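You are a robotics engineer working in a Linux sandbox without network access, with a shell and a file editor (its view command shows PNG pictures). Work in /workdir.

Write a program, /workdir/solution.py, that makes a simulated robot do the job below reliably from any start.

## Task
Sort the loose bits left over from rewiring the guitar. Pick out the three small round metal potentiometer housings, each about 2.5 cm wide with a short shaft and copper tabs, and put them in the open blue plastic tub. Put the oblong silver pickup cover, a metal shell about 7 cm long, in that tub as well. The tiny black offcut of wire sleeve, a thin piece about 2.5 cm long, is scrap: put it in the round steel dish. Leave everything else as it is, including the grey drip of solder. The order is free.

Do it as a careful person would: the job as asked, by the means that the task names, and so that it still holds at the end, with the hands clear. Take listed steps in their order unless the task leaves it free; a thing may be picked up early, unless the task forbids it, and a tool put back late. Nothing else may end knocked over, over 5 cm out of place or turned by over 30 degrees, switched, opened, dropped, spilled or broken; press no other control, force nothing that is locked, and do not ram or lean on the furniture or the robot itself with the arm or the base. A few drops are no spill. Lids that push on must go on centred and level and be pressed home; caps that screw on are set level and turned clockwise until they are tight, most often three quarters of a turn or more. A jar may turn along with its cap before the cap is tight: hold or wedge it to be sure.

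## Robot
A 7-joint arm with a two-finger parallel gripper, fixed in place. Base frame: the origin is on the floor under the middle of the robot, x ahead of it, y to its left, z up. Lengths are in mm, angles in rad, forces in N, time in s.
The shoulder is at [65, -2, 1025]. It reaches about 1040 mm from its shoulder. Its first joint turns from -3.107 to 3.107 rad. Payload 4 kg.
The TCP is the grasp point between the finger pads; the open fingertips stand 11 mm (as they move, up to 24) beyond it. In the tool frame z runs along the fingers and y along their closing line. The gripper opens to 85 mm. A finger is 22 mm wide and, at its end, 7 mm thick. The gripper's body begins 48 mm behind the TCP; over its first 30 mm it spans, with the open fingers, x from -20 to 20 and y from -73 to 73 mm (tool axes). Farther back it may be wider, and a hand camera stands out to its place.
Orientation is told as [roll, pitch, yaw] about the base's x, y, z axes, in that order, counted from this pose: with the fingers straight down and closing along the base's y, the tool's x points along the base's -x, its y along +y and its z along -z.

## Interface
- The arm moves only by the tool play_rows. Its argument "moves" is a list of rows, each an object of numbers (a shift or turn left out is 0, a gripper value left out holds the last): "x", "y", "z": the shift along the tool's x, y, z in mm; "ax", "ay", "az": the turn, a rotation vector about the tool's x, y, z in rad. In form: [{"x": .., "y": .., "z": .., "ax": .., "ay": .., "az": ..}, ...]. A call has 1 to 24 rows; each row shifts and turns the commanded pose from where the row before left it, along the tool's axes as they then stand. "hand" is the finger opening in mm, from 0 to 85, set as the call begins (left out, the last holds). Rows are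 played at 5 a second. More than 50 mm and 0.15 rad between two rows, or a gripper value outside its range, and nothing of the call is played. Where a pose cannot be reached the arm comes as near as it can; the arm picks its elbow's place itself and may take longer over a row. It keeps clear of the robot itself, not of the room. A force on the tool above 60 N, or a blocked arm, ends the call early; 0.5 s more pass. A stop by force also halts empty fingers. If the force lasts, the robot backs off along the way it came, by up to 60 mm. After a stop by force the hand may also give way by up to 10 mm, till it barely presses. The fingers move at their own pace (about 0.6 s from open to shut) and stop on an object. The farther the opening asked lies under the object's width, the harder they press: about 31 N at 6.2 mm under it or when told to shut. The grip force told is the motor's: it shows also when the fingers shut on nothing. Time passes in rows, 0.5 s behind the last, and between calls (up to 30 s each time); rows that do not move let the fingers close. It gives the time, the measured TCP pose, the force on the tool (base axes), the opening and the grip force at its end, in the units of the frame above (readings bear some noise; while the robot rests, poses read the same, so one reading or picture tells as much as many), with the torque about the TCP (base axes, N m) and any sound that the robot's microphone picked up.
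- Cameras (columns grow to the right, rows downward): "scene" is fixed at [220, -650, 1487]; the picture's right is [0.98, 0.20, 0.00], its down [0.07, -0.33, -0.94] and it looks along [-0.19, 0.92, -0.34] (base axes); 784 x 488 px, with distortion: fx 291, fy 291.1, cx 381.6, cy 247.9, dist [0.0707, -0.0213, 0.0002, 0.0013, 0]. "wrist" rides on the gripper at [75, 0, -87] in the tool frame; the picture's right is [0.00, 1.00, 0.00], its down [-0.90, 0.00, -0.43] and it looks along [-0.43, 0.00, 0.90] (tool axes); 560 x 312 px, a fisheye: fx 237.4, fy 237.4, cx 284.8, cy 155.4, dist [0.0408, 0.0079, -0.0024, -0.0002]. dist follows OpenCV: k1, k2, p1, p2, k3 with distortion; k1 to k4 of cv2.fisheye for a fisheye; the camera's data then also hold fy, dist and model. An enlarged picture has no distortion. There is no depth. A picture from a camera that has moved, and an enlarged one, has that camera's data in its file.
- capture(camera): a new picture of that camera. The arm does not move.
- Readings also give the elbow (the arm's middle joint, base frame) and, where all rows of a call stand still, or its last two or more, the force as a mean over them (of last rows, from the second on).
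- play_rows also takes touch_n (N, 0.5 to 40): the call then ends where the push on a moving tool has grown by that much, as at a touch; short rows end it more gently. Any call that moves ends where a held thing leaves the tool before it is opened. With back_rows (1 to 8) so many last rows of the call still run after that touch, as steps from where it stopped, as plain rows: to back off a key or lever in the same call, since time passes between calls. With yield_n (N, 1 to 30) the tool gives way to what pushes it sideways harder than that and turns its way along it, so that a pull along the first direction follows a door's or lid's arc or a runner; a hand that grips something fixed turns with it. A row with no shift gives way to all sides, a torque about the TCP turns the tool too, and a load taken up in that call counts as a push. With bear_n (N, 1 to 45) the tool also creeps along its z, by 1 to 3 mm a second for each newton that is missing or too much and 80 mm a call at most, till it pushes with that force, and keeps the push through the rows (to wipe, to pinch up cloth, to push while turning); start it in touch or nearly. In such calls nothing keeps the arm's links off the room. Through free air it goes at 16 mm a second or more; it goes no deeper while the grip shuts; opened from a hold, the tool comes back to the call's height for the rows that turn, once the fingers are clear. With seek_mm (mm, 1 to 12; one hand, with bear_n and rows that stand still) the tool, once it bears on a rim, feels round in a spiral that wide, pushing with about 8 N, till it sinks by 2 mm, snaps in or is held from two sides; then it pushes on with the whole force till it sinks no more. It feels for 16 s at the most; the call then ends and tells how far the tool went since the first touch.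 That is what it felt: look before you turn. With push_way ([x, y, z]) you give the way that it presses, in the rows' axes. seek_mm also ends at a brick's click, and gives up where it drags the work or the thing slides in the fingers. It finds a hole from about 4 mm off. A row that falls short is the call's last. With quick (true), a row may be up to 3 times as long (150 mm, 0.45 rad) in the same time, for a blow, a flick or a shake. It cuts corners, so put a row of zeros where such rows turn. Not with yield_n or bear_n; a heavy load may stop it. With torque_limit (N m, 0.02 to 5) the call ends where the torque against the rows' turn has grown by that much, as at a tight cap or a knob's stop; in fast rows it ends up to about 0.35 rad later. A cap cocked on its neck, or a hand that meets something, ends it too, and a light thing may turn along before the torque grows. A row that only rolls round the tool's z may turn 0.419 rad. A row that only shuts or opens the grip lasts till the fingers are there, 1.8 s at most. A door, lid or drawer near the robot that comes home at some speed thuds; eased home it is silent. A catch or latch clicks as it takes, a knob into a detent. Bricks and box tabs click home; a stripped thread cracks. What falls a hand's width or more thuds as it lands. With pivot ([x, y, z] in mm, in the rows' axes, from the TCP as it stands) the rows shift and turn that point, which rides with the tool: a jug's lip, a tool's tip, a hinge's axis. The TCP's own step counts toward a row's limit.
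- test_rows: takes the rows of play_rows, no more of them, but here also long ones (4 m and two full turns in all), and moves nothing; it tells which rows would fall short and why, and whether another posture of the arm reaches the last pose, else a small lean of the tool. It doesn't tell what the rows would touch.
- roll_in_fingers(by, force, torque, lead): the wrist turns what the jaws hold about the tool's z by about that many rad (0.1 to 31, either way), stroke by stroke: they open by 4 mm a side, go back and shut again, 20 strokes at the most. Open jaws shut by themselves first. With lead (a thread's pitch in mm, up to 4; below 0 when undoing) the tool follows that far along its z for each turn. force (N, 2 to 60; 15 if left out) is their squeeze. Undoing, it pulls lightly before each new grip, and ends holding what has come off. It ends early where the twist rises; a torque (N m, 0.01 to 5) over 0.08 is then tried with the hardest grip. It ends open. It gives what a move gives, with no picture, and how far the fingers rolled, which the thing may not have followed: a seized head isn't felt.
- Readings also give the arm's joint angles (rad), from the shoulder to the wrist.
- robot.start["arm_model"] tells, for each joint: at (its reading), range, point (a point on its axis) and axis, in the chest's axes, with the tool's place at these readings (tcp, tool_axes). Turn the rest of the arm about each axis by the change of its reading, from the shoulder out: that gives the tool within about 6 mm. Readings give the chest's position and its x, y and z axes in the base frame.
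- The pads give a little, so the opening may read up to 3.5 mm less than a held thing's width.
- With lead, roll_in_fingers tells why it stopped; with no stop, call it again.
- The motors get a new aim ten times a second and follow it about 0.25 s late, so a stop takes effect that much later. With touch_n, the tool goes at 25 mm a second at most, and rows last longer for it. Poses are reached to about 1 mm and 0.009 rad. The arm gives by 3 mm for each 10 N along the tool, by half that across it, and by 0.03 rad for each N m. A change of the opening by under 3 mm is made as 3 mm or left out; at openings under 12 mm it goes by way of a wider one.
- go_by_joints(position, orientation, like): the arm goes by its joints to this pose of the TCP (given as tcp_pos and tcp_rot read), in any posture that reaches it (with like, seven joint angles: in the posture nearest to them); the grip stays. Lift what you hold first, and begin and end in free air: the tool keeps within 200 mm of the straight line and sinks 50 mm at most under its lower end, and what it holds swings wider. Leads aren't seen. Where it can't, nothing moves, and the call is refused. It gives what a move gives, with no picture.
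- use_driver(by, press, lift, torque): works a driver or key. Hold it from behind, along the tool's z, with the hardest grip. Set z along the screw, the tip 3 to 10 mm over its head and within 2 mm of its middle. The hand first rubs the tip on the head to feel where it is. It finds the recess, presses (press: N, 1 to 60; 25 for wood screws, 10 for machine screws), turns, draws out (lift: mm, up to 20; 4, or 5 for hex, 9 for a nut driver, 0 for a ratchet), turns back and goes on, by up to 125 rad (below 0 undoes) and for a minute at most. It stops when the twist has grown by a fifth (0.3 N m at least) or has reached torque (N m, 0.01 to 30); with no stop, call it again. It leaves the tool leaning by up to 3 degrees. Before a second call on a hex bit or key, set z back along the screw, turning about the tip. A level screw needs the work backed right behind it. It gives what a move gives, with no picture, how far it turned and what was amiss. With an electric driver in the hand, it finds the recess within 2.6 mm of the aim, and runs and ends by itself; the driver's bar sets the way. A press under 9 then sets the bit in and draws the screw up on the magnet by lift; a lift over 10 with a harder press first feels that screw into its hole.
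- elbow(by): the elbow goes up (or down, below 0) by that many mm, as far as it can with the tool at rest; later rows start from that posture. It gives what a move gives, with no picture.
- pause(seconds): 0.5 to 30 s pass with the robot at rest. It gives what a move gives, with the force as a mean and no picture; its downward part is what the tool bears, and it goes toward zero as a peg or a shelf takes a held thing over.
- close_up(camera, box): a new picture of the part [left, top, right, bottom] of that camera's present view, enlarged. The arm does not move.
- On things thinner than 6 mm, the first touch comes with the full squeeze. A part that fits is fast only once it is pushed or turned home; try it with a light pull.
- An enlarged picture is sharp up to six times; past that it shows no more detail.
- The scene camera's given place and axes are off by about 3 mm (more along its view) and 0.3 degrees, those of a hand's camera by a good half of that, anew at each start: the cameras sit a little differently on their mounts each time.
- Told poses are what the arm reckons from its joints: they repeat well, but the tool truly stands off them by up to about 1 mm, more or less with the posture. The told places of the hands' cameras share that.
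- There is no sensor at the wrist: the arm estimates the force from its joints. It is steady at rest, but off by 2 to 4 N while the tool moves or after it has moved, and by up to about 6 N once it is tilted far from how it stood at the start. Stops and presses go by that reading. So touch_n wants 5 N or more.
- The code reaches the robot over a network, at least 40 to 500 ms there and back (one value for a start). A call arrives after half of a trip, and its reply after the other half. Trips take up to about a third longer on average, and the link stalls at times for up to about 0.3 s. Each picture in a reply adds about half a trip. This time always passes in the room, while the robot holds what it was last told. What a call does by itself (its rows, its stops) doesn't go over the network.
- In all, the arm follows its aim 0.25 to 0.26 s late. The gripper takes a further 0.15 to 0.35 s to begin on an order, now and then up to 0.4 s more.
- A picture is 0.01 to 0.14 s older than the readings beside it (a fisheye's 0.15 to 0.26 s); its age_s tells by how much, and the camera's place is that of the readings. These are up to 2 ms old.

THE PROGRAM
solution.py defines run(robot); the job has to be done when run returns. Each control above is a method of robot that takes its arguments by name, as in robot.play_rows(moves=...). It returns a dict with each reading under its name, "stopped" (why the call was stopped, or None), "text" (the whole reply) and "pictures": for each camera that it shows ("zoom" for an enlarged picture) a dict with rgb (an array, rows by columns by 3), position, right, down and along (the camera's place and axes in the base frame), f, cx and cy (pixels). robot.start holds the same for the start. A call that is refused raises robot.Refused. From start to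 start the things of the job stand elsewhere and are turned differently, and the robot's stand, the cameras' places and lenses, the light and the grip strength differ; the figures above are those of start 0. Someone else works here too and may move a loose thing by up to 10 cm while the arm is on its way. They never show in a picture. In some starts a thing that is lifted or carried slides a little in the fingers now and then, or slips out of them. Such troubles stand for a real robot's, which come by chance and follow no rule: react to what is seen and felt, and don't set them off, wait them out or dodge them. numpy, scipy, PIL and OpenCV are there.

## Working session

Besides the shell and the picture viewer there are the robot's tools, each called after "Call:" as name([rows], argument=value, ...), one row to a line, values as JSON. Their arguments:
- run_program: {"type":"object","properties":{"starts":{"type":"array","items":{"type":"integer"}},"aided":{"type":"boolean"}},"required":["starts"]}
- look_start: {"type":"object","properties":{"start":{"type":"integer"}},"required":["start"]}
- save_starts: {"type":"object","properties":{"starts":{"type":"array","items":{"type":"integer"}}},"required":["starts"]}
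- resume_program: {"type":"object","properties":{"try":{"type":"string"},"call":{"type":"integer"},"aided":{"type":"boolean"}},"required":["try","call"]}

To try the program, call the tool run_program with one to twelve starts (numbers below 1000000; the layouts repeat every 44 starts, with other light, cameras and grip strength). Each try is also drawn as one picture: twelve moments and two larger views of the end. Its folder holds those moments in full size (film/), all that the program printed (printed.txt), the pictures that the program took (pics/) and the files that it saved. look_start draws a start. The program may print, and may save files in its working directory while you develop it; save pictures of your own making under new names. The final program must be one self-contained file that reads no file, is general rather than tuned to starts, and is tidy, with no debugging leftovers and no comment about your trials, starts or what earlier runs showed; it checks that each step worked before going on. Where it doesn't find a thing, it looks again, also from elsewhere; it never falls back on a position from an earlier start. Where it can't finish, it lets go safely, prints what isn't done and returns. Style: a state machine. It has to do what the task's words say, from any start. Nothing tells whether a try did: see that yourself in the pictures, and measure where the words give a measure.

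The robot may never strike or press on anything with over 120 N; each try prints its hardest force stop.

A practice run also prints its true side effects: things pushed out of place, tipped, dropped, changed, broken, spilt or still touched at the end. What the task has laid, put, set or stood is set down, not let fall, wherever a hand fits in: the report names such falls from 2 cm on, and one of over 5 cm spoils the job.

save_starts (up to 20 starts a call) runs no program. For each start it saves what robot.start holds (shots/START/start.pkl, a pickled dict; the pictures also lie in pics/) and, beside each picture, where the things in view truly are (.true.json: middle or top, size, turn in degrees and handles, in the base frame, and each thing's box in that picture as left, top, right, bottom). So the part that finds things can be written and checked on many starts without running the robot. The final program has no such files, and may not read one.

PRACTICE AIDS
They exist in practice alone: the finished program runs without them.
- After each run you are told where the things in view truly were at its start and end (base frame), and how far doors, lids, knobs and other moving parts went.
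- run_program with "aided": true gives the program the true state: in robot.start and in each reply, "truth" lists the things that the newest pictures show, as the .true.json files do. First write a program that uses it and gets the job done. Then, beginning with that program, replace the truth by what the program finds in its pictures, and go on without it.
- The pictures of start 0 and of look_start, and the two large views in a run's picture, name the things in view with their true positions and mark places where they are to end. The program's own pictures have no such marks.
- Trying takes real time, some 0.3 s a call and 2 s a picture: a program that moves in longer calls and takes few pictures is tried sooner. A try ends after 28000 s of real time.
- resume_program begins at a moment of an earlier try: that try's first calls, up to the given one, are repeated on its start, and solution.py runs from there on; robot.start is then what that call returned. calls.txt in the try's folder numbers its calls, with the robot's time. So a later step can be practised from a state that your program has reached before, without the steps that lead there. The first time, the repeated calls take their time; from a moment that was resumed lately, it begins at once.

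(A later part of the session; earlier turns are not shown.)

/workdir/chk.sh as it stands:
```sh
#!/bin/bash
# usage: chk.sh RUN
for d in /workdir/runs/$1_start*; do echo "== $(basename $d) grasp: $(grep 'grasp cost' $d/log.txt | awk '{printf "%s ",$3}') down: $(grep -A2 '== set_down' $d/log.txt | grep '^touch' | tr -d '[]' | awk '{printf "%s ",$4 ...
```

```bash
cd /workdir && cat parts/40_arm.py parts/50_plan.py
```

```text
# ---------------------------------------------------------------- the arm

class Arm:
    """Moves the hand through poses and takes pictures with it.

    A lead hangs from the ceiling between the robot and the tub, so the arm works with its
    elbow swung out to the right and bows round it.
    """
    UPPER_ARM, FOREARM, HAND = 421, 314, 310
    SWIVEL = 1.3                # of the elbow about the line from shoulder to wrist, from upright
    HOME = pose_of((450, 100, 1060), -2.889, CAMERA_TILT * heading(0.253))
    HOME_JOINTS = [-1.204, 0.379, -1.829, 1.953, 0.641, 0.923, -0.611]

    def __init__(self, robot):
        self.robot, self.readings, self.yaw = robot, robot.start, 0.0
        self.load = self.cloth = None
        self.shoulder = np.array([*robot.start["arm_model"]["point"][0][:2], 0]) + robot.start["chest position"]
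        self.camera = robot.start["pictures"]["wrist"]
        axes = axes_of(self.pose)
        self.mount = {name: np.asarray(self.camera[name]) @ axes for name in ("right", "down", "along")}
        self.eye = (self.camera["position"] - self.pose[:3]) @ axes

    @property
    def pose(self):
        axes = Rotation.from_euler("xyz", self.readings["tcp_rot"]).as_matrix() @ TOOL_DOWN
        lean = np.arccos(np.clip(-axes[2, 2], -1, 1)) * heading(bearing(axes[:2, 2]))
        upright = axes_of(pose_of((0, 0, 0), 0, lean)).T @ axes
        yaw = self.yaw + wrap(-bearing(upright[:2, 0]) - self.yaw)
        return pose_of(self.readings["tcp_pos"], yaw, lean)

    @property
    def opening(self):
        return float(np.clip(self.readings["finger_gap"], 0, 85))

    @property
    def lost_load(self):
        return self.load is not None and self.opening < 1.5

    def azimuth(self, xy):
        return bearing(np.asarray(xy) - self.shoulder[:2])

    def posture(self, poses):
        """Where elbow and wrist are at these poses, and how far the wrist is bent and rolled."""
        axes = axes_of(poses)
        wrist = poses[..., :3] - self.HAND * axes[..., 2]
        stretch = np.linalg.norm(wrist - self.shoulder, axis=-1, keepdims=True)
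        along = (wrist - self.shoulder) / stretch
        right = np.cross(along, UP)
        right /= np.linalg.norm(right, axis=-1, keepdims=True)
        foot = (stretch ** 2 + self.UPPER_ARM ** 2 - self.FOREARM ** 2) / (2 * stretch)
        bow = np.sqrt(np.maximum(self.UPPER_ARM ** 2 - foot ** 2, 0))
        elbow = (self.shoulder + foot * along
                 + bow * (np.cos(self.SWIVEL) * np.cross(right, along) + np.sin(self.SWIVEL) * right))
        forearm = wrist - elbow
        x, y, z = np.einsum("...i,...ij->j...", forearm, axes)
        wound = np.pi + poses[..., 3] - np.arctan2(forearm[..., 1], forearm[..., 0])
        return elbow, wrist, np.arctan2(np.hypot(x, y), z), wound + wrap(np.arctan2(y, x) - wound)

    @staticmethod
    def _rows(poses):
        axes = axes_of(poses)
        shifts = np.einsum("nij,ni->nj", axes[:-1], np.diff(poses[:, :3], axis=0))
        turns = Rotation.from_matrix(np.swapaxes(axes[:-1], 1, 2) @ axes[1:]).as_rotvec()
        return [dict(zip(("x", "y", "z", "ax", "ay", "az"), row)) for row in np.hstack([shifts, turns]).tolist()]

    def follow(self, waypoints, step=40, **options):
        """Goes through the waypoints; tells whether the hand got to the last one."""
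        poses = interpolate([self.pose, *waypoints], step)[1:]
        for first in range(0, len(poses), 20):
            chunk = poses[first:first + 20]
            rows = self._rows(interpolate([self.pose, *chunk], 49, 0.149))
            self.readings = self.robot.play_rows(moves=rows + [{}], **options)
            self.yaw = chunk[:, 3].mean()
            error = self.pose - chunk[-1]
            if self.readings["stopped"] or np.linalg.norm(error[:3]) > 5 or np.linalg.norm(error[3:]) > 0.05:
                if "touch_n" not in options or self.lost_load: log("STOP", str(self.readings["stopped"])[:60], self.pose.round(2), error.round(2), self.readings["wrist_force"], self.readings["joint angles"])  # DBG
                return False
        return True

    def travel(self, waypoints, **options):
        """Follows a long way in legs: the elbow drifts as the hand moves, and is swung back between them."""
        poses = interpolate([self.pose, *waypoints], 30, 0.1)
        steps = np.diff(poses, axis=0)
        _, wrist, bend, _ = self.posture(poses)
        stretching = abs(np.diff(np.linalg.norm(wrist - self.shoulder, axis=1))) / np.clip(bend[1:], 0.3, 1.5)
        drift = np.cumsum(np.linalg.norm(steps[:, :3], axis=1) / 1500 + stretching / 400 + abs(steps[:, 3]) / 5
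                          + 1.2 * np.linalg.norm(steps[:, 4:], axis=1))
        for leg in np.split(poses[1:], np.flatnonzero(np.diff(drift // 0.35)) + 1):
            if not self.swing_elbow() or self.lost_load or not self.follow(leg, 45, **options):
                return False
            TRACK.append((self.pose, self.readings["joint angles"], self.readings["elbow"], self.posture(self.pose)))  # DBG
        return self.swing_elbow() and not self.lost_load

    def swing_elbow(self):
        """Brings the elbow back to its place. One that has drifted over the top is fetched by way of home."""
        for _ in range(3):
            wanted, wrist, _, _ = self.posture(self.pose)
            right = np.cross(wrist - self.shoulder, UP)
            if (self.readings["elbow"] - self.shoulder) @ right < 0.15 * (wanted - self.shoulder) @ right:
                log("FAILED ELBOW", self.pose.round(2), self.readings["joint angles"])  # DBG
                self.go_home()
                return False
            off = wanted[2] - self.readings["elbow"][2]
            if abs(off) < 25:
                break
            self.readings = self.robot.elbow(by=float(off))
            log("elbow", round(off), round((self.posture(self.pose)[0] - self.readings["elbow"])[2]))  # DBG
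        return True

    def touch_down(self, pose, doubt):
        """Sinks through a pose till something is felt; tells how far over the pose that was, or None."""
        if self.follow([shifted(pose, (doubt + 4) * UP)], 20, touch_n=10):
            if self.follow([shifted(pose, -(doubt + 8) * UP)], 1.5, touch_n=6):
                log("NO TOUCH")  # DBG
                return None
        log("touch", (self.pose - pose).round(2), self.readings["wrist_force"], str(self.readings["stopped"])[:50])  # DBG
        return self.pose[2] - pose[2]

    def set_fingers(self, opening):
        self.readings = self.robot.play_rows(moves=[{}] * 5, hand=float(opening))

    def go_home(self):
        """Takes the working posture. The arm first swings to the front as it is, which frees it of the lead."""
        start, axis = self.pose, self.shoulder[:2]
        swing = min(self.azimuth(self.HOME[:2]) - self.azimuth(start[:2]), 0)
        self.follow([pose_of((*(axis + (start[:2] - axis) @ level_axes(turn)), max(start[2], self.HOME[2])),
                             start[3] + turn, start[4:] @ level_axes(turn)) for turn in np.linspace(0, swing, 6)])
        angles = Rotation.from_matrix(axes_of(self.HOME) @ TOOL_DOWN).as_euler("xyz")
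        try:
            self.readings = self.robot.go_by_joints(
                position=self.HOME[:3].tolist(), orientation=angles.tolist(), like=self.HOME_JOINTS)
        except self.robot.Refused:
            log("FAILED HOME")  # DBG
            self.follow([shifted(self.pose, 0.6 * (self.HOME[:3] - self.pose[:3]) + 30 * UP)])      # for another try
            return False
        self.yaw = self.HOME[3]
        return not self.readings["stopped"]

    def camera_down(self, xy, facing):
        """The pose over xy, clear of all on the bench, in which the camera looks straight down."""
        return pose_of((*xy, self.HOME[2]), facing - np.pi, CAMERA_TILT * heading(facing))

    def look(self, box=None):
        if box is None:
            picture = self.robot.capture(camera="wrist")["pictures"]["wrist"]
        else:
            picture = self.robot.close_up(camera="wrist", box=box)["pictures"]["zoom"]
        view = View(picture, self.pose, self.opening, self.cloth, self.load)
        record(picture, self.pose, self.opening, self.cloth)  # DBG
        if self.cloth is None:
            self.cloth = view.cloth
        return view

    def look_at(self, point, half):
        """An enlarged picture of what lies within about `half` of a point."""
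        axes = axes_of(self.pose)
        camera = dict(self.camera, position=self.pose[:3] + axes @ self.eye,
                      **{name: axes @ axis for name, axis in self.mount.items()})
        rows, columns = camera["rgb"].shape[:2]
        reach = int(min(camera["f"] * np.arctan2(half, np.linalg.norm(point - camera["position"])), rows / 2 - 1))
        u, v = np.clip(project(camera, point), reach, [columns - reach, rows - reach]).astype(int).tolist()
        return self.look([u - reach, v - reach, u + reach, v + reach])


# ---------------------------------------------------------------- planning

APPROACH = 65               # length of the straight way in to a grasp
SIDE_STEP = 80              # between two looks at a bit
RIM_MARGIN = 13             # by which a load clears a vessel's rim
BARRED = 1000               # the cost of what can't be done


def lack(have, want):
    """0 where there is as much as wanted, 1 where there is none, and more below that."""
    return np.maximum(1 - have / want, 0) ** 2


def cheapest_first(options, limit=BARRED):
    return [option for cost, option in sorted(options, key=lambda pair: pair[0]) if cost < limit]


@dataclass(frozen=True)
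class Way:
    """A way to lay the fingers on a bit."""
    turn: float         # of the closing line, from square across the bit
    width: float        # that is held
    face: float         # length of the flat side that a pad meets
    further: float      # opening that is needed beyond the width
    cost: float


WAYS = {
    POT: [Way(turn, POT.width, 0, 13 * (np.sin(turn) > 0.6), 4 * np.sin(turn) ** 2)
          for turn in np.arange(12) * np.pi / 12],
    COVER: [Way(turn, COVER.width, COVER.length, 26 * abs(turn), 60 * turn ** 2)
            for turn in (0, -0.15, 0.15, -0.3, 0.3)] + [Way(np.pi / 2, COVER.length, COVER.width, 0, 25)],
    OFFCUT: [Way(turn, OFFCUT.width, OFFCUT.length, OFFCUT.length * abs(turn), 15 * turn ** 2)
             for turn in (0, -0.2, 0.2, -0.4, 0.4)] + [Way(np.pi / 2, OFFCUT.length, 0, 0, 5)],
}
# Places in the tub, along and across from its middle, that leave room for the last bit.
SLOTS = {COVER: (38, 0), POT: (44, 22)}


@dataclass
class Grasp:
    bit: Sighting
    pose: np.ndarray    # with the open fingertips on the bench
    pitch: float
    width: float
    opening: float


class Load:
    """A bit in the fingers, as points in the tool frame."""

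    def __init__(self, grasp, pose, opening, floor):
        bit, self.kind, self.pitch, self.taken_at = grasp.bit, grasp.bit.kind, grasp.pitch, pose
        self.release_opening = max(opening + 7, 14)
        if self.kind is POT:
            turns = np.arange(16) * np.pi / 8
            outline = heading(turns).T * (12 + 6 * (np.cos(turns) > 0.8))[:, None] @ level_axes(bit.angle)
        else:
            half = np.array([self.kind.length, self.kind.width, 0]) / 2
            squared = bit.angle + wrap(pose[3] - bit.angle, np.pi / 2)      # by the pads, as they shut
            outline = box_points(-half, half, 8)[:, :2] @ level_axes(squared)
        outline += bit.xy
        points = np.vstack([np.column_stack([outline, np.full(len(outline), floor + z)]) for z in (0, self.kind.top)])
        self.points = (points - pose[:3]) @ axes_of(pose)


class Planner:
    """Chooses viewpoints, grasps, set-downs and paths that are within reach and keep arm and hand clear."""

    def __init__(self, arm, room, vessels):
        self.arm, self.room, self.vessels, self.level = arm, room, vessels, room.level
        self.lead = (arm.shoulder[:2] + vessels["tub"].xy) / 2

    def strain(self, poses):
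        """The cost of the arm's posture: near the end of a joint's range, or near the hanging lead."""
        elbow, wrist, bend, roll = self.arm.posture(poses)
        stretch = np.linalg.norm(wrist - self.arm.shoulder, axis=-1)
        cost = 0
        for margin, wanted in ((727 - stretch, 30), (stretch - 280, 80), (1.93 - bend, 0.2), (bend - 0.35, 0.6),
                               (2.7 - abs(roll), 0.4)):
            cost += 3 * lack(margin, wanted) + BARRED * (margin < 0)
        joints = [self.arm.shoulder, elbow, wrist, poses[..., :3]]
        links = np.concatenate([np.linspace(a, b, 8) for a, b in pairwise(joints)])
        return cost + 30 * lack(np.linalg.norm(links[..., :2] - self.lead, axis=-1).min(0) - 60, 70)

    def crowding(self, points):
        """The cost of a hand at these points. Tall things get a wide berth: thin parts don't show."""
        wanted = np.interp(points[..., 2] - self.level, (110, 170), (25, 90))
        cost = 40 * lack(self.room.clearance(points) - 4, wanted).max(-1)
        for vessel in self.vessels.values():
            clearance = vessel.clearance(points, self.level).min(-1)
            cost += 30 * lack(clearance, 10) + 100 * lack(clearance, 3)
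        return cost + 20 * lack(np.linalg.norm(points[..., :2] - self.lead, axis=-1).min(-1), 60)

    def stances(self, xy, closing, pitches, rolls=(0,)):
        """Poses at the origin that close along a direction, both ways round, with their pitch and roll."""
        unwound = self.arm.azimuth(xy) - 2.4
        for side in (-1, 1):
            yaw = unwound + wrap(closing + side * np.pi / 2 - unwound)
            for pitch in pitches:
                for roll in rolls:
                    yield pose_of((0, 0, 0), yaw, np.array([-pitch, roll]) @ level_axes(yaw)), pitch, roll

    def lookouts(self, xy, height, ahead=0):
        """Poses that have a place about so far below and ahead of the camera, the best first."""
        now, hand, options = self.arm.pose, hand_points(85, 25), []
        inward = -heading(self.arm.azimuth(xy))
        for closing in np.arange(8) * np.pi / 8:
            for stance, _, _ in self.stances(xy, closing, (CAMERA_TILT,)):
                for short in (0, 40, 80, 130, 200):
                    eye = np.append(xy + short * inward + ahead * heading(stance[3]), self.level + height)
                    pose = shifted(stance, eye - to_base(stance, self.arm.eye[None])[0])
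                    cost = (self.strain(pose) + self.crowding(to_base(pose, hand)) + short / 30
                            + 0.5 * abs(pose[3] - now[3]) + 2 * np.linalg.norm(pose[4:] - now[4:]))
                    options.append((cost, pose))
        return cheapest_first(options)

    def side_steps(self, xy):
        """Poses a step aside for a second look at a place, the best first: away from a vessel beside it."""
        now, hand, options = self.arm.pose, hand_points(85, 25), []
        for angle in np.arange(8) * np.pi / 4:
            step = SIDE_STEP * heading(angle)
            pose = shifted(now, (*step, 0))
            screened = sum(lack(vessel.beyond_rim(xy + step), 120) for vessel in self.vessels.values())
            aside = np.linalg.norm(to_base(pose, self.arm.eye[None])[0, :2] - xy) / 100
            options.append((self.strain(pose) + self.crowding(to_base(pose, hand)) + 3 * screened + aside, pose))
        return cheapest_first(options)

    def grasps(self, bit, failed):
        """Ways to take a bit, the best first. Ways like those that have failed come late."""
        kind = bit.kind
        grid, room_around = self._room_around(bit)
        pitches, rolls = np.arange(-3, 8) * 0.125, (0, -0.08, 0.08, -0.16, 0.16) if kind is COVER else (0,)
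        options = []
        for off_centre, way, spare in product((0, 0.5, -0.5, 1, -1), WAYS[kind], (13, 8)):
            closing, opening = bit.angle + np.pi / 2 + way.turn, way.width + way.further + spare
            least = (way.cost + 5 * off_centre ** 2 + 0.4 * (13 - spare)
                     + sum(8 * np.cos(closing - other.pose[3] - np.pi / 2) ** 2 for other in failed))
            if options and least > min(cost for cost, _ in options) + 1:
                continue
            poses, pitch, roll = map(np.array, zip(*self.stances(bit.xy, closing, pitches, rolls)))
            contact, span = self._contact(poses, kind, opening)
            poses[:, :3] = np.array([*bit.xy, self.level]) - contact
            play = np.minimum(0.3 * (span + way.face), 12)
            poses[:, :2] += np.outer(off_centre * play, heading(closing + np.pi / 2))
            swept = to_base(poses, np.vstack([part_points(*part, 4) for gap in (opening, way.width)
                                              for part in finger_parts(gap)[:4]]))
            around = np.where(swept[..., 2] < self.level + 22, grid.read(room_around, swept[..., :2]), 99).min(-1)
            way_in = np.vstack([hand_points(opening) - back * UP for back in (0, 7, 35, APPROACH)])
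            cost = (least + 8 * pitch ** 2 + 300 * roll ** 2 + 8 * np.maximum(abs(CAMERA_TILT - pitch) - 0.3, 0)
                    + 30 * lack(around, 7) + self.crowding(to_base(poses, way_in))
                    + self.strain(poses) + self.strain(drawn_back(poses, APPROACH)))
            options += [(c, Grasp(bit, p, t, way.width, opening)) for c, p, t in zip(cost, poses, pitch)]
        log("grasp cost", round(min(c for c, _ in options), 1), len(options))  # DBG
        return cheapest_first(options, 200)

    @staticmethod
    def _contact(poses, kind, opening):
        """The part of the pads that meets the bit: its middle from the TCP, at the height of the
        fingers' lowest corner, and its length."""
        tip = tip_reach(opening)
        origin = np.hstack([np.zeros((len(poses), 3)), poses[:, 3:]])
        points = box_points((-11, 0, tip - 20), (11, 0, tip), 1)
        pad = to_base(origin, points)
        meets = pad[..., 2] < pad[..., 2].min(1, keepdims=True) + max(kind.top - 2, 3)
        contact = (pad * meets[..., None]).sum(1) / meets.sum(1, keepdims=True)
        half = opening / 2 + 7
        contact[:, 2] = to_base(origin, box_points((-11, -half, tip), (11, half, tip), 200))[..., 2].min(1)
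        return contact, np.array([np.ptp(points[part, 0]) for part in meets])

    def _room_around(self, bit):
        """A map of how far each spot near a bit is from other things on the bench."""
        grid = Grid(bit.xy, 90, 1)
        seen, odd = bit.view.lay(grid, self.level + 4, bit.view.odd)
        own = np.zeros(seen.shape, np.uint8)
        cv2.fillConvexPoly(own, cv2.convexHull(np.int32(np.rint(bit.outline - grid.origin))), 1)
        if bit.kind is POT:
            own[np.linalg.norm(grid.xy - bit.xy - 13 * heading(bit.angle), axis=-1) < 7] = 1
        others = seen & (odd > 1) & (cv2.dilate(own, disc(9)) == 0)
        others = cv2.morphologyEx(np.uint8(others), cv2.MORPH_OPEN, np.ones((2, 2), np.uint8)) > 0
        if not others.any():
            return grid, np.full(seen.shape, 99.0)
        return grid, ndimage.distance_transform_edt(~others) - ndimage.distance_transform_edt(others)

    def set_downs(self, load, vessel, more_to_come, blocked):
        """Poses that stand the load on the vessel's floor and leave room for what is to come, the best first."""
        axes = level_axes(vessel.angle)
        spots = Grid((0, 0), 54, 3).xy.reshape(-1, 2)
        if more_to_come:
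            spot_cost = 0.7 * np.linalg.norm(abs(spots) - SLOTS[load.kind], axis=1)
        else:
            spot_cost = np.zeros(len(spots))
        spots = spots @ axes + vessel.xy
        for pose in blocked:
            spot_cost += 40 * lack(np.linalg.norm(spots - pose[:2], axis=1), 30)
        grid, room_around = vessel.room_inside()
        inside = vessel.beyond_rim(spots) < -load.kind.width / 2 - 8
        spot_cost += 60 * lack(grid.read(room_around, spots), min(load.kind.width / 2, 12)) + BARRED * ~inside
        hand = hand_points(load.release_opening, 11)
        hand = np.vstack([hand[hand[:, 2] > -130], load.points])
        floor, now = self.level + vessel.floor, self.arm.pose
        pitches = sorted({load.pitch, load.pitch - 0.25 * np.sign(load.pitch), 0, 0.25})
        options, best = [], BARRED / 2
        for closing in vessel.angle + np.arange(12) * np.pi / 12:
            for stance, pitch, roll in self.stances(vessel.xy, closing, pitches, (0, -0.18, 0.18)):
                shape, carried = to_base(stance, hand), to_base(stance, load.points)
                lowest = shape[:, 2].min()
                cost = (spot_cost + 0.6 * np.ptp(load.points[:, 0]) * (pitch - load.pitch) ** 2 + 50 * roll ** 2
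                        + 0.3 * abs(stance[3] - now[3]) + 4 * max(abs(CAMERA_TILT - pitch) - 0.45, 0)
                        + 0.2 * more_to_come * np.ptp(carried[:, :2] @ axes[0]))
                worth = cost < best + 3
                if not worth.any():
                    continue
                places = np.column_stack([spots, np.full(len(spots), floor)])[worth] - [*carried.mean(0)[:2], lowest]
                poses = np.hstack([places, np.tile(stance[3:], (len(places), 1))])
                # A knuckle that comes down on the rim only ends the descent a little early.
                points = places[:, None] + shape[shape[:, 2] < lowest + vessel.height + 10] + 3 * UP
                walls = vessel.clearance(points, self.level, hollow=True).min(-1)
                gaps = grid.read(room_around, places[:, None, :2] + shape[shape[:, 2] < lowest + 20, :2])
                cost = (cost[worth] + 30 * lack(walls, 6.5) + 2 * lack(walls, 50) + BARRED * (walls < 2)
                        + 20 * lack(gaps.min(-1), 6) + 100 * (gaps < 2).mean(-1)
                        + self.strain(poses) + self.strain(shifted(poses, vessel.height * UP)))
                best = min(best, cost.min())
                options += zip(cost, poses)
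        log("set-down cost", round(best, 1))  # DBG
        return cheapest_first(options)

    def paths(self, goal, opening):
        """Lists of waypoints from here to a pose, the best first. A load is carried low."""
        start, load = self.arm.pose, self.arm.load
        hand = hand_points(opening, 25)
        if load:
            hand = np.vstack([hand, load.points[::5]])
        options = []
        for waypoints in self._routes(start, goal):
            poses = interpolate([start, *waypoints], 30, 0.25)[1:]
            if not len(poses):
                return [waypoints]
            cost = self.strain(poses).max() + np.linalg.norm(np.diff(poses[:, :3], axis=0), axis=1).sum() / 150
            if cost >= BARRED:
                continue
            points = to_base(poses, hand)
            crowding = self.crowding(points) + 40 * lack(points[..., 2].min(-1) - self.level, 30)
            cost += crowding.max() + crowding.sum() / 5
            if load:
                cost += max(poses[:, 2].max() - max(start[2], goal[2]), 0) / 10
                cost += sum(20 * lack(vessel.beyond_rim(poses[:, :2]).min(), 50)
                            for vessel in self.vessels.values() if vessel.name != load.kind.home)
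            options.append((cost, waypoints))
        if options: log("path cost", round(min(c for c, _ in options), 1), [w.round(1).tolist() for w in min(options, key=lambda o: o[0])[1]])  # DBG
        return cheapest_first(options)

    @staticmethod
    def _routes(start, goal):
        yield [goal]
        top = max(start[2], goal[2])
        for z, dx, dy, share in product((top, top + 60, top + 160), (-140, -70, 0, 70), (-80, 0, 80), (0, 0.5, 1)):
            via = start + share * (goal - start)
            via[:3] = *((start[:2] + goal[:2]) / 2 + (dx, dy)), z
            yield [via, goal]
            if start[2] < z - 5:
                yield [shifted(start, min(z - start[2], 60) * UP), via, goal]
```

```bash
cd /workdir && cat parts/60_job.py parts/90_debug.py dev.py mkfinal.py
```

```text
# ---------------------------------------------------------------- the job

# Where the hand stops to look over the bench, as (x, y, the way that the camera faces).
SURVEY = ((485, 100, 0.25), (630, 40, 0.1), (780, 100, 0.15), (740, 280, 0.4), (560, 250, 0.5), (455, 420, 1.5))
SEARCH = ((520, 260, 0.6), (680, 200, 0.3), (760, -20, 0), (600, -60, -0.1), (470, 130, 0.3),
          (620, 400, 0.9), (460, 520, 1.3), (380, 400, 1.6))
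SURVEY_BOX = [160, 0, 410, 250]
STEREO_STEP = 45
LOOKOUT_HEIGHT = 410
MOUNTED = 15                # a look-alike this far over the bench is part of something else
MOST_TRIES = 10             # at taking a bit, for each bit that is wanted


class Job:
    """The state machine: each state is a method that returns the next state, or None at the end."""

    def __init__(self, robot):
        self.arm = Arm(robot)
        self.vessels = {
            "tub": Vessel("tub", length=150, width=100, corner=20, height=45, taper=3, floor=4),
            "dish": Vessel("dish", length=150, width=150, corner=75, height=42, taper=18, floor=14),
        }
        self.level = self.planner = self.first_sight = None
        self.level_doubt = 11                       # till the bench has been felt
        self.hints = {kind: [] for kind in KINDS}   # places where bits are thought to lie
        self.upsets = {kind: [] for kind in KINDS}  # places where a bit may have tumbled
        self.brought = dict.fromkeys(KINDS, 0)      # let go in or over their vessel
        self.stacked = dict.fromkeys(KINDS, 0)      # of these, set on top of others
        self.sorted = dict.fromkeys(KINDS, 0)       # and seen to lie there
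        self.tries = dict.fromkeys(KINDS, 0)
        self.searches = dict.fromkeys(KINDS, 0)
        self.failed_grasps, self.blocked_spots = [], []
        self.kind = self.bit = self.grasp = self.spot = None
        self.preparations = self.misses = 0
        self.fell_near_vessel = self.reviewed = False

    # ---- helpers

    @property
    def vessel(self):
        return self.vessels[self.kind.home]

    def go(self, goals, opening=None):
        """Goes to the first of some poses to which there is a path; tells its index, or None."""
        options = {} if opening is None else {"hand": float(opening)}
        for index, goal in enumerate(goals):
            paths = self.planner.paths(goal, max(opening or 0, self.arm.opening))
            if paths:
                return index if self.arm.travel(paths[0], **options) else None
        log("NO PATH")  # DBG
        return None

    def upset_near(self, bit):
        return any(np.linalg.norm(bit.xy - place) < 150 for place in self.upsets[bit.kind])

    def sightings(self, view, kind, middle, half):
        """The bits of a kind that a view shows outside the vessels; odd shapes only where one may have tumbled."""
        found = find_bits(view, kind, self.level, middle, half)
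        if kind is OFFCUT:
            found = distinct(found + list(filter(self.upset_near, self.first_sight.new_offcuts(view, middle, half))))
        return [bit for bit in found if all(vessel.beyond_rim(bit.xy) > -10 for vessel in self.vessels.values())
                and (bit.misfit < 1.2 or self.upset_near(bit))]

    def loose_bits(self, views, kind, middle=None):
        """The bits that the views show lying on the bench and not mounted on something, the surest first."""
        found, groups = [], []
        for view in views:
            found += self.sightings(view, kind, *((view.aim(self.level), 300) if middle is None else (middle, 150)))
        for bit in sorted(found, key=lambda bit: bit.misfit):
            group = next((group for group in groups if np.linalg.norm(group[0].xy - bit.xy) < 12), None)
            if group:
                group.append(bit)
                group[0].confirmed = True
            else:
                groups.append([bit])
        groups.sort(key=lambda group: -sum(2 - bit.misfit for bit in group))
        log("seen", kind.name[:6], [(g[0].xy.round(1).tolist(), [round(s.misfit, 1) for s in g], round(height_error(g, self.level))) for g in groups])  # DBG
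        return [group[0] for group in groups
                if height_error(group, self.level) < MOUNTED and len(self.failures_at(group[0])) < 6]

    def failures_at(self, bit):
        return [grasp for grasp in self.failed_grasps if np.linalg.norm(grasp.bit.xy - bit.xy) < 15]

    def locate(self, vessel, views):
        """Finds a vessel in the given views, or else in new ones from other places."""
        for stop in (*SEARCH, None):
            fits = [RimFit(view, vessel, self.level, view.eye[:2], 300).search() for view in views]
            fits = [fit for fit in fits if fit]
            if fits:
                _, vessel.xy, vessel.angle = max(fits, key=lambda fit: fit[0])
                log(vessel.name, vessel.xy.round(), round(vessel.angle, 2), self.level)  # DBG
                return True
            if stop:
                self.arm.travel([self.arm.camera_down(stop[:2], stop[2])])
                views = [self.arm.look()]
        return False

    def track(self, vessel, view):
        """Finds a vessel anew near its last place; tells how far its rim has moved, or None if unseen."""
        rim = RimFit(view, vessel, self.level, vessel.xy, 130)
        fit = rim.search() or rim.refine(vessel.xy, vessel.angle)
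        log("track", vessel.name, fit and (round(fit[0], 2), fit[1].round(), round(fit[2], 2)))  # DBG
        if fit is None:
            return None
        shift, turn = np.linalg.norm(fit[1] - vessel.xy), wrap(fit[2] - vessel.angle, np.pi)
        vessel.xy, vessel.angle = fit[1], vessel.angle + turn
        return shift + abs(turn) * vessel.length / 2

    def count_in(self, vessel):
        """Looks into a vessel from above and notes what is sorted."""
        vessel.contents = []
        for height in (300, LOOKOUT_HEIGHT, 300):
            self.go(self.planner.lookouts(vessel.xy, height)[:10], 85)
            moved = self.track(vessel, self.arm.look())
            if moved is not None and moved < 30:
                view = self.arm.look_at(np.append(vessel.xy, self.level + vessel.height), 100)
                vessel.contents = find_contents(view, vessel, self.level)
                break
        for kind, count in vessel.tally(self.brought).items():
            self.sorted[kind] = min(count + self.stacked[kind], self.brought[kind])
        log("contents", [(p.mean(0).round().tolist(), len(p)) for p in vessel.contents], list(self.sorted.values()))  # DBG

    def failed_pick(self):
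        """Backs out of a grasp that didn't take, to look at the bit again."""
        arm, grasp = self.arm, self.grasp
        log("FAILED PICK")  # DBG
        arm.set_fingers(grasp.opening)
        arm.follow([shifted(arm.pose, 10 * UP), drawn_back(grasp.pose, APPROACH)], 20)
        self.failed_grasps.append(grasp)
        self.upsets[self.kind].append(self.bit.xy)
        self.hints[self.kind].insert(0, self.bit.xy)
        return self.choose

    # ---- states

    def prepare(self):
        """Takes the working posture, with the hand open."""
        self.preparations += 1
        if self.preparations > 4:
            print("The bench could not be surveyed.")
            return self.report
        self.arm.set_fingers(20)        # a narrow hand slips past the lead
        if not self.arm.go_home():
            return self.prepare
        self.arm.set_fingers(85)
        return self.survey

    def survey(self):
        """Finds the bench's height, what stands on it, the vessels and the bits."""
        arm, pairs, zooms = self.arm, [], []
        for *xy, facing in SURVEY:
            if arm.travel([arm.camera_down(xy, facing)]):
                second = arm.look()
                if arm.follow([shifted(arm.pose, (-STEREO_STEP, 0, 0))]):
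                    pairs.append((arm.look(), second))
                    zooms.append(arm.look(SURVEY_BOX))
        levels = [level for level in starmap(bench_level, pairwise(zooms)) if level is not None]
        if len(levels) < 2:
            log("FAILED SURVEY")  # DBG
            return self.prepare
        self.level = float(np.median(levels))
        for vessel in self.vessels.values():
            if not self.locate(vessel, [view for pair in pairs for view in pair]):
                print(f"The {vessel.name} was not found.")
                return self.report
        room = Room(self.level)
        for pair in pairs:
            room.add(*pair)
        room.settle(self.vessels.values())
        self.planner = Planner(arm, room, self.vessels)
        self.first_sight = FirstSight(zooms, self.level)
        for kind in KINDS:
            self.hints[kind] = [bit.xy for bit in self.loose_bits(zooms, kind)]
        return self.choose

    def choose(self):
        """Turns to the next kind that is short: where it was seen, or else to a search."""
        wanted = [kind for kind in KINDS
                  if self.sorted[kind] < kind.count and self.tries[kind] < MOST_TRIES * kind.count]
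        for kind in wanted:
            if self.hints[kind]:
                self.kind = kind
                return self.inspect
        for kind in wanted:
            if self.searches[kind] < 2:
                self.kind = kind
                return self.search
        return self.park if self.reviewed else self.review

    def search(self):
        """Looks over the bench again, from other places, for a kind that is short."""
        arm, views = self.arm, []
        for *xy, facing in SEARCH if self.searches[self.kind] == 0 else SURVEY:
            self.go([arm.camera_down(xy, facing)], 85)
            views.append(arm.look(SURVEY_BOX))
        self.searches[self.kind] += 1
        self.hints[self.kind] = [bit.xy for bit in self.loose_bits(views, self.kind)]
        return self.choose

    def inspect(self):
        """Looks down, from two places, on where a bit should lie."""
        arm, kind = self.arm, self.kind
        place = self.hints[kind].pop(0)
        self.go(self.planner.lookouts(place, LOOKOUT_HEIGHT)[:10], 85)
        views = [arm.look_at(np.append(place, self.level), 150)]
        self.go(self.planner.side_steps(place))
        views.append(arm.look_at(np.append(place, self.level), 150))
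        for vessel in self.vessels.values():
            if vessel.beyond_rim(place) < 50:
                self.track(vessel, arm.look())
        found = [bit for bit in self.loose_bits(views, kind, place)
                 if bit.confirmed or bit.misfit < 0.4 or self.upset_near(bit)]
        fell_near_vessel, self.fell_near_vessel = self.fell_near_vessel, False
        if not found:
            self.brought[kind] += fell_near_vessel
            return self.take_stock if fell_near_vessel else self.choose
        self.bit = min(found, key=lambda s: s.misfit + np.linalg.norm(s.xy - place) / 100)
        hints = self.hints[kind] + [s.xy for s in found]
        self.hints[kind] = [xy for index, xy in enumerate(hints)
                            if all(np.linalg.norm(xy - other) > 15 for other in [self.bit.xy, *hints[:index]])]
        return self.approach

    def approach(self):
        """Brings the open fingers up to the bit and takes a last, close look at it."""
        arm, bit = self.arm, self.bit
        self.tries[bit.kind] += 1
        failed = self.failures_at(bit)
        grasps = self.planner.grasps(bit, failed)[:40:8]
        index = self.go([drawn_back(grasp.pose, APPROACH) for grasp in grasps], grasps[0].opening) if grasps else None
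        if index is None:
            return self.choose
        self.grasp = grasp = grasps[index]
        log("grasp", bit.xy.round(1), grasp.pose.round(2), grasp.pitch, grasp.opening)  # DBG
        view = arm.look_at(np.append(bit.xy, self.level), 70)
        near = [s for s in self.sightings(view, bit.kind, bit.xy, 70) if np.linalg.norm(s.xy - bit.xy) < 8]
        log("near", [(s.xy.round(1).tolist(), round(s.misfit, 2)) for s in near])  # DBG
        if near:
            grasp.pose[:2] += near[0].xy - bit.xy
            self.bit = grasp.bit = near[0]
        elif not failed:
            log("FAILED LOOK")  # DBG
            self.failed_grasps.append(grasp)
            self.hints[bit.kind].insert(0, bit.xy)
            return self.choose
        elif bit.misfit > 0.8 or not bit.confirmed:
            log("FAILED LOOK twice")  # DBG
            return self.choose
        return self.pick

    def pick(self):
        """Feels for the bench with the fingertips, shuts them on the bit and lifts it."""
        arm, grasp = self.arm, self.grasp
        if abs(arm.opening - grasp.opening) > 3:
            arm.set_fingers(grasp.opening)
        clear = arm.follow([drawn_back(grasp.pose, 25)], 20, touch_n=10)
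        early = arm.touch_down(grasp.pose, self.level_doubt) if clear else None
        if early is None or early > self.level_doubt + 1.5 * len(self.failures_at(self.bit)):
            return self.failed_pick()
        rise = early + 0.5 + tip_reach(grasp.width) - tip_reach(grasp.opening)
        arm.follow([shifted(grasp.pose, rise * UP)])
        arm.set_fingers(0)
        log("shut", arm.readings["finger_gap"], arm.readings["gripper_force"], arm.readings["wrist_force"], (arm.pose - grasp.pose).round(1))  # DBG
        if not max(self.kind.top - 3, 2) < arm.opening < 1.33 * grasp.width:
            return self.failed_pick()
        self.level = self.planner.level = self.level + early
        self.level_doubt = 3
        arm.load = Load(grasp, arm.pose, arm.opening, self.level)
        self.misses, self.blocked_spots = 0, []
        raised = shifted(arm.pose, 10 * UP)
        arm.follow([raised, drawn_back(raised, 35)], 15)
        return self.carry

    def carry(self):
        """Takes the load over the middle of its vessel, and makes sure that the vessel is still there."""
        arm, vessel = self.arm, self.vessel
        if arm.lost_load:
            return self.recover
        self.misses += 1
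        if self.misses > 6:
            return self.put_back
        more = sum(kind.count - self.sorted[kind] for kind in KINDS if kind.home == vessel.name) > 1
        spots = self.planner.set_downs(arm.load, vessel, more, self.blocked_spots)[:150:30]
        lift = vessel.height + RIM_MARGIN - vessel.floor
        index = self.go([pose_of((*vessel.xy, spot[2] + lift), spot[3], spot[4:]) for spot in spots])
        if index is None:
            return self.carry
        was, over = vessel.xy, arm.pose
        moved = self.track(vessel, arm.look())
        for height, ahead in ((330, 110), (LOOKOUT_HEIGHT, 190), (LOOKOUT_HEIGHT, 30)):
            if moved is None:       # it has gone, or the hand hides it
                self.go(self.planner.lookouts(vessel.xy, height, ahead)[:10])
                moved = self.track(vessel, arm.look())
        if moved is None or moved > 10 or self.go([over]) is None:
            return self.carry
        self.spot = shifted(spots[index], (*(vessel.xy - was), 0))
        log("spot", self.spot.round(2), arm.opening)  # DBG
        return self.set_down

    def set_down(self):
        """Lowers the load till it stands on the vessel's floor, and lets go."""
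        arm, vessel = self.arm, self.vessel
        above = shifted(self.spot, (vessel.height + RIM_MARGIN - vessel.floor) * UP)
        early = arm.touch_down(self.spot, 6) if arm.travel([above]) else None
        if arm.lost_load:
            return self.recover
        allowed = 16 if len(self.blocked_spots) < 2 else 26     # in a full vessel, on top of the rest
        if early is None or early > allowed or not RimFit(arm.look(), vessel, self.level, vessel.xy, 0).holds():
            log("FAILED SET-DOWN", early)  # DBG
            self.blocked_spots.append(self.spot)
            arm.follow([shifted(arm.pose, (above[2] - arm.pose[2]) * UP)], 15)
            return self.carry
        arm.follow([shifted(arm.pose, 0.7 * UP)])
        opening, arm.load = arm.load.release_opening, None
        arm.set_fingers(opening)
        arm.follow([shifted(above, 15 * UP)], 15)
        self.brought[self.kind] += 1
        self.stacked[self.kind] += bool(early > 7 and vessel.contents)
        return self.take_stock

    def take_stock(self):
        """Checks that the bit lies in its vessel; if not, it is looked for round about."""
        self.count_in(self.vessel)
        self.reviewed = False
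        if self.sorted[self.kind] < self.brought[self.kind]:
            self.hints[self.kind].append(self.vessel.xy)
            self.upsets[self.kind].append(self.vessel.xy)
        return self.choose

    def recover(self):
        """The load has slipped out: it is looked for where it fell, and then in its vessel."""
        arm = self.arm
        arm.load = None
        place = arm.pose[:2]
        log("SLIP", arm.pose.round(1))  # DBG
        if self.vessel.beyond_rim(place) < 10:
            arm.follow([shifted(arm.pose, max(self.level + 100 - arm.pose[2], 0) * UP)], 20)
        self.hints[self.kind].insert(0, place)
        self.upsets[self.kind].append(place)
        self.fell_near_vessel = self.vessel.beyond_rim(place) < 80
        return self.inspect

    def put_back(self):
        """The load can't be placed: it is set down where it was taken, for another try later."""
        arm, load = self.arm, self.arm.load
        self.go([shifted(load.taken_at, 45 * UP)])
        arm.touch_down(pose_of((*arm.pose[:2], load.taken_at[2]), arm.pose[3], arm.pose[4:]), 6)
        arm.load = None
        arm.set_fingers(load.release_opening)
        arm.follow([shifted(arm.pose, 60 * UP)], 20)
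        self.hints[load.kind].append(load.taken_at[:2])
        self.tries[load.kind] += MOST_TRIES // 2
        return self.choose

    def review(self):
        """A last look into the tub and the dish."""
        for vessel in self.vessels.values():
            self.count_in(vessel)
        self.reviewed = True
        return self.choose

    def park(self):
        self.go([self.arm.HOME], 85)
        return self.report

    def after_refusal(self, state):
        """The state that ends the job safely from here."""
        self.tries = {kind: MOST_TRIES * kind.count for kind in KINDS}
        self.reviewed = True
        if self.planner is None or state in (self.put_back, self.park):
            return self.report
        return self.put_back if self.arm.load else self.park

    def report(self):
        for kind in KINDS:
            if self.sorted[kind] < kind.count:
                print(f"Not done: {kind.count - self.sorted[kind]} of {kind.count} {kind.name}(s) "
                      f"not seen in the {kind.home}.")
        if all(self.sorted[kind] == kind.count for kind in KINDS):
            print("Done: the pots and the cover are in the tub, the offcut is in the dish.")
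        return None


def run(robot):
    np.set_printoptions(suppress=True, linewidth=200, legacy="1.25")  # DBG
    job = Job(robot)
    state = job.prepare
    while state:
        STATE[0] = state.__name__  # DBG
        log("==", state.__name__, job.arm.readings["clock"], len(RECORDS))  # DBG
        try:
            state = state()
        except robot.Refused as refusal:
            print(f"The robot refused a call: {refusal}")
            state = job.after_refusal(state)


RECORDS, STATE, LOG, TRACK = [], [""], [], []


def record(*things):
    RECORDS.append((STATE[0], *things))


def log(*things):
    LOG.append(" ".join(map(str, things)))


plain_run = run


def run(robot):
    try:
        plain_run(robot)
    finally:
        import pickle
        pickle.dump(RECORDS, open("records.pkl", "wb"))
        pickle.dump(TRACK, open("track.pkl", "wb"))
        open("log.txt", "w").write("\n".join(LOG) + "\n")
import glob,pickle,cv2,numpy as np
src=''.join(open(f).read() for f in sorted(glob.glob('/workdir/parts/*.py')))
open('/workdir/built.py','w').write(src)
from built import *
STARTS=[1,3,5,10,13,16,19,21,30]
def load(s):
    o,t,tops=pickle.load(open(f'/workdir/runs/006_start{s}/survey.pkl','rb'))
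    return o,t,tops
def overlay(v):
    im=v.picture['rgb'][...,::-1].copy()
    im[v.odd>1]=(im[v.odd>1]*0.5+[0,0,120]).astype(np.uint8);im[~v.valid]=(im[~v.valid]*0.5+[100,0,0]).astype(np.uint8)
    return im
def recs(run): return pickle.load(open(glob.glob(f'/workdir/runs/{run}/records.pkl')[0],'rb'))
def sheet(ims,cols=3,out='m1.png',h=None):
    ims=[cv2.resize(i,(int(i.shape[1]*(h or 312)/i.shape[0]),h or 312),interpolation=cv2.INTER_AREA) for i in ims]
    w=max(i.shape[1] for i in ims); ims=[np.pad(i,((0,0),(0,w-i.shape[1]),(0,0))) for i in ims]
    while len(ims)%cols: ims.append(ims[0]*0)
    cv2.imwrite('/workdir/'+out,np.vstack([np.hstack(ims[i:i+cols]) for i in range(0,len(ims),cols)]))
def show(run,idx,cols=3,h=None,out='m1.png'):
    r=recs(run);ims=[]
    for i in idx:
        im=r[i][1]['rgb'][...,::-1].copy();cv2.putText(im,f'{i} {r[i][0]}',(5,18),0,0.6,(0,255,255),2);ims.append(im)
    sheet(ims,cols,out,h)
def view_of(r): return View(r[1],r[2],r[3],r[4])
def ortho(v,mid,half,z=760,cell=1):
    g=Grid(mid,half,cell);s,*c=v.lay(g,z,*v.picture['rgb'].transpose(2,0,1))
    return np.ascontiguousarray(np.uint8(np.dstack(c[::-1])*(0.5+0.5*s[...,None])))
import glob, re
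text = "".join(open(f).read() for f in sorted(glob.glob('/workdir/parts/*.py')) if '90_debug' not in f)
lines = [l for l in text.split("\n") if not l.rstrip().endswith("# DBG")]
text = re.sub(r"\n{4,}", "\n\n\n", "\n".join(lines)).rstrip() + "\n"
compile(text, "solution.py", "exec")
open('/workdir/solution.py', 'w').write(text)
print(len(text.split("\n")), max(map(len, text.split("\n"))))
```

```bash
cd /workdir && ./chk.sh 030 150; ls runs/030_start14 runs/030_start14/film
```

```text
== 030_start10 grasp: 10.1 18.5 50.8 60.8 21.2 32.5 37.9 65.4 30.5  down: 
SLIP [575.1 112.3 834.4  -1.7   0.1   0.7]
STOP stopped in row 5: the held thing left the tool; the commande [577.2  132.5  830.7   -1.59   0.     0.13] [ 0.17 -0.37  0.68  0.    0.    0.  ] [0
SLIP [577.2 132.5 830.7  -1.6   0.    0.1]
FAILED LOOK
FAILED LOOK twice
FAILED LOOK
== search 211.1 35
FAILED LOOK twice
FAILED LOOK twice
== search 300.7 51
FAILED LOOK twice
FAILED LOOK twice
contents [] [0, 0, 0]
== 030_start14 grasp: 0.9 15.1 72.0 81.2 85.8 84.8 95.5 94.6 158.2 6.8 56.0 68.2 49.5 64.2 17.0 23.6 166.9 69.5  down: 
FAILED PICK
SLIP [567.3 102.  834.5  -2.1   0.4   0.7]
FAILED PICK
FAILED PICK
FAILED PICK
FAILED PICK
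FAILED PICK
FAILED PICK
FAILED LOOK
FAILED LOOK
FAILED LOOK
SLIP [566.1 189.2 835.4  -2.3   0.5   0.6]
FAILED LOOK
== search 435.3 65
FAILED LOOK
FAILED LOOK twice
== search 528.2 85
FAILED LOOK
FAILED LOOK
FAILED LOOK
contents [] [0, 0, 0]
== 030_start20 grasp: 39.2  down: 
SLIP [558.7 211.9 836.   -2.6   0.7   0.5]
== search 128.9 23
== search 162.8 31
contents [] [0, 0, 0]
== 030_start25 grasp: 0.3 66.2 68.9 71.3 79.3 82.3 88.8  down: 
SLIP [597.8 128.3 833.7   0.1  -0.1  -0. ]
FAILED PICK
FAILED PICK
FAILED PICK
FAILED PICK
FAILED PICK
FAILED PICK
== search 302.0 41
== search 346.1 51
contents [] [0, 0, 0]
== 030_start3 grasp: 2.4 63.5 71.9 78.7 81.6 86.7 86.4  down: 
SLIP [530.1 251.1 834.9  -1.5  -0.    0.5]
FAILED PICK
FAILED PICK
FAILED PICK
FAILED PICK
FAILED PICK
FAILED PICK
== search 322.6 43
== search 376.6 55
contents [] [0, 0, 0]
== 030_start36 grasp: 0.3 0.3  down: 
FAILED PICK
SLIP [562.4 111.1 830.8  -2.    0.1   0.1]
== search 130.7 26
== search 187.2 38
contents [] [0, 0, 0]
runs/030_start14:
calls.txt
film
film.png
log.txt
pics
printed.txt
records.pkl
solution.py
track.pkl

runs/030_start14/film:
00_0s.png
01_28s.png
02_69s.png
03_104s.png
04_132s.png
05_167s.png
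06_209s.png
07_261s.png
08_322s.png
09_449s.png
10_554s.png
11_663s.png
```

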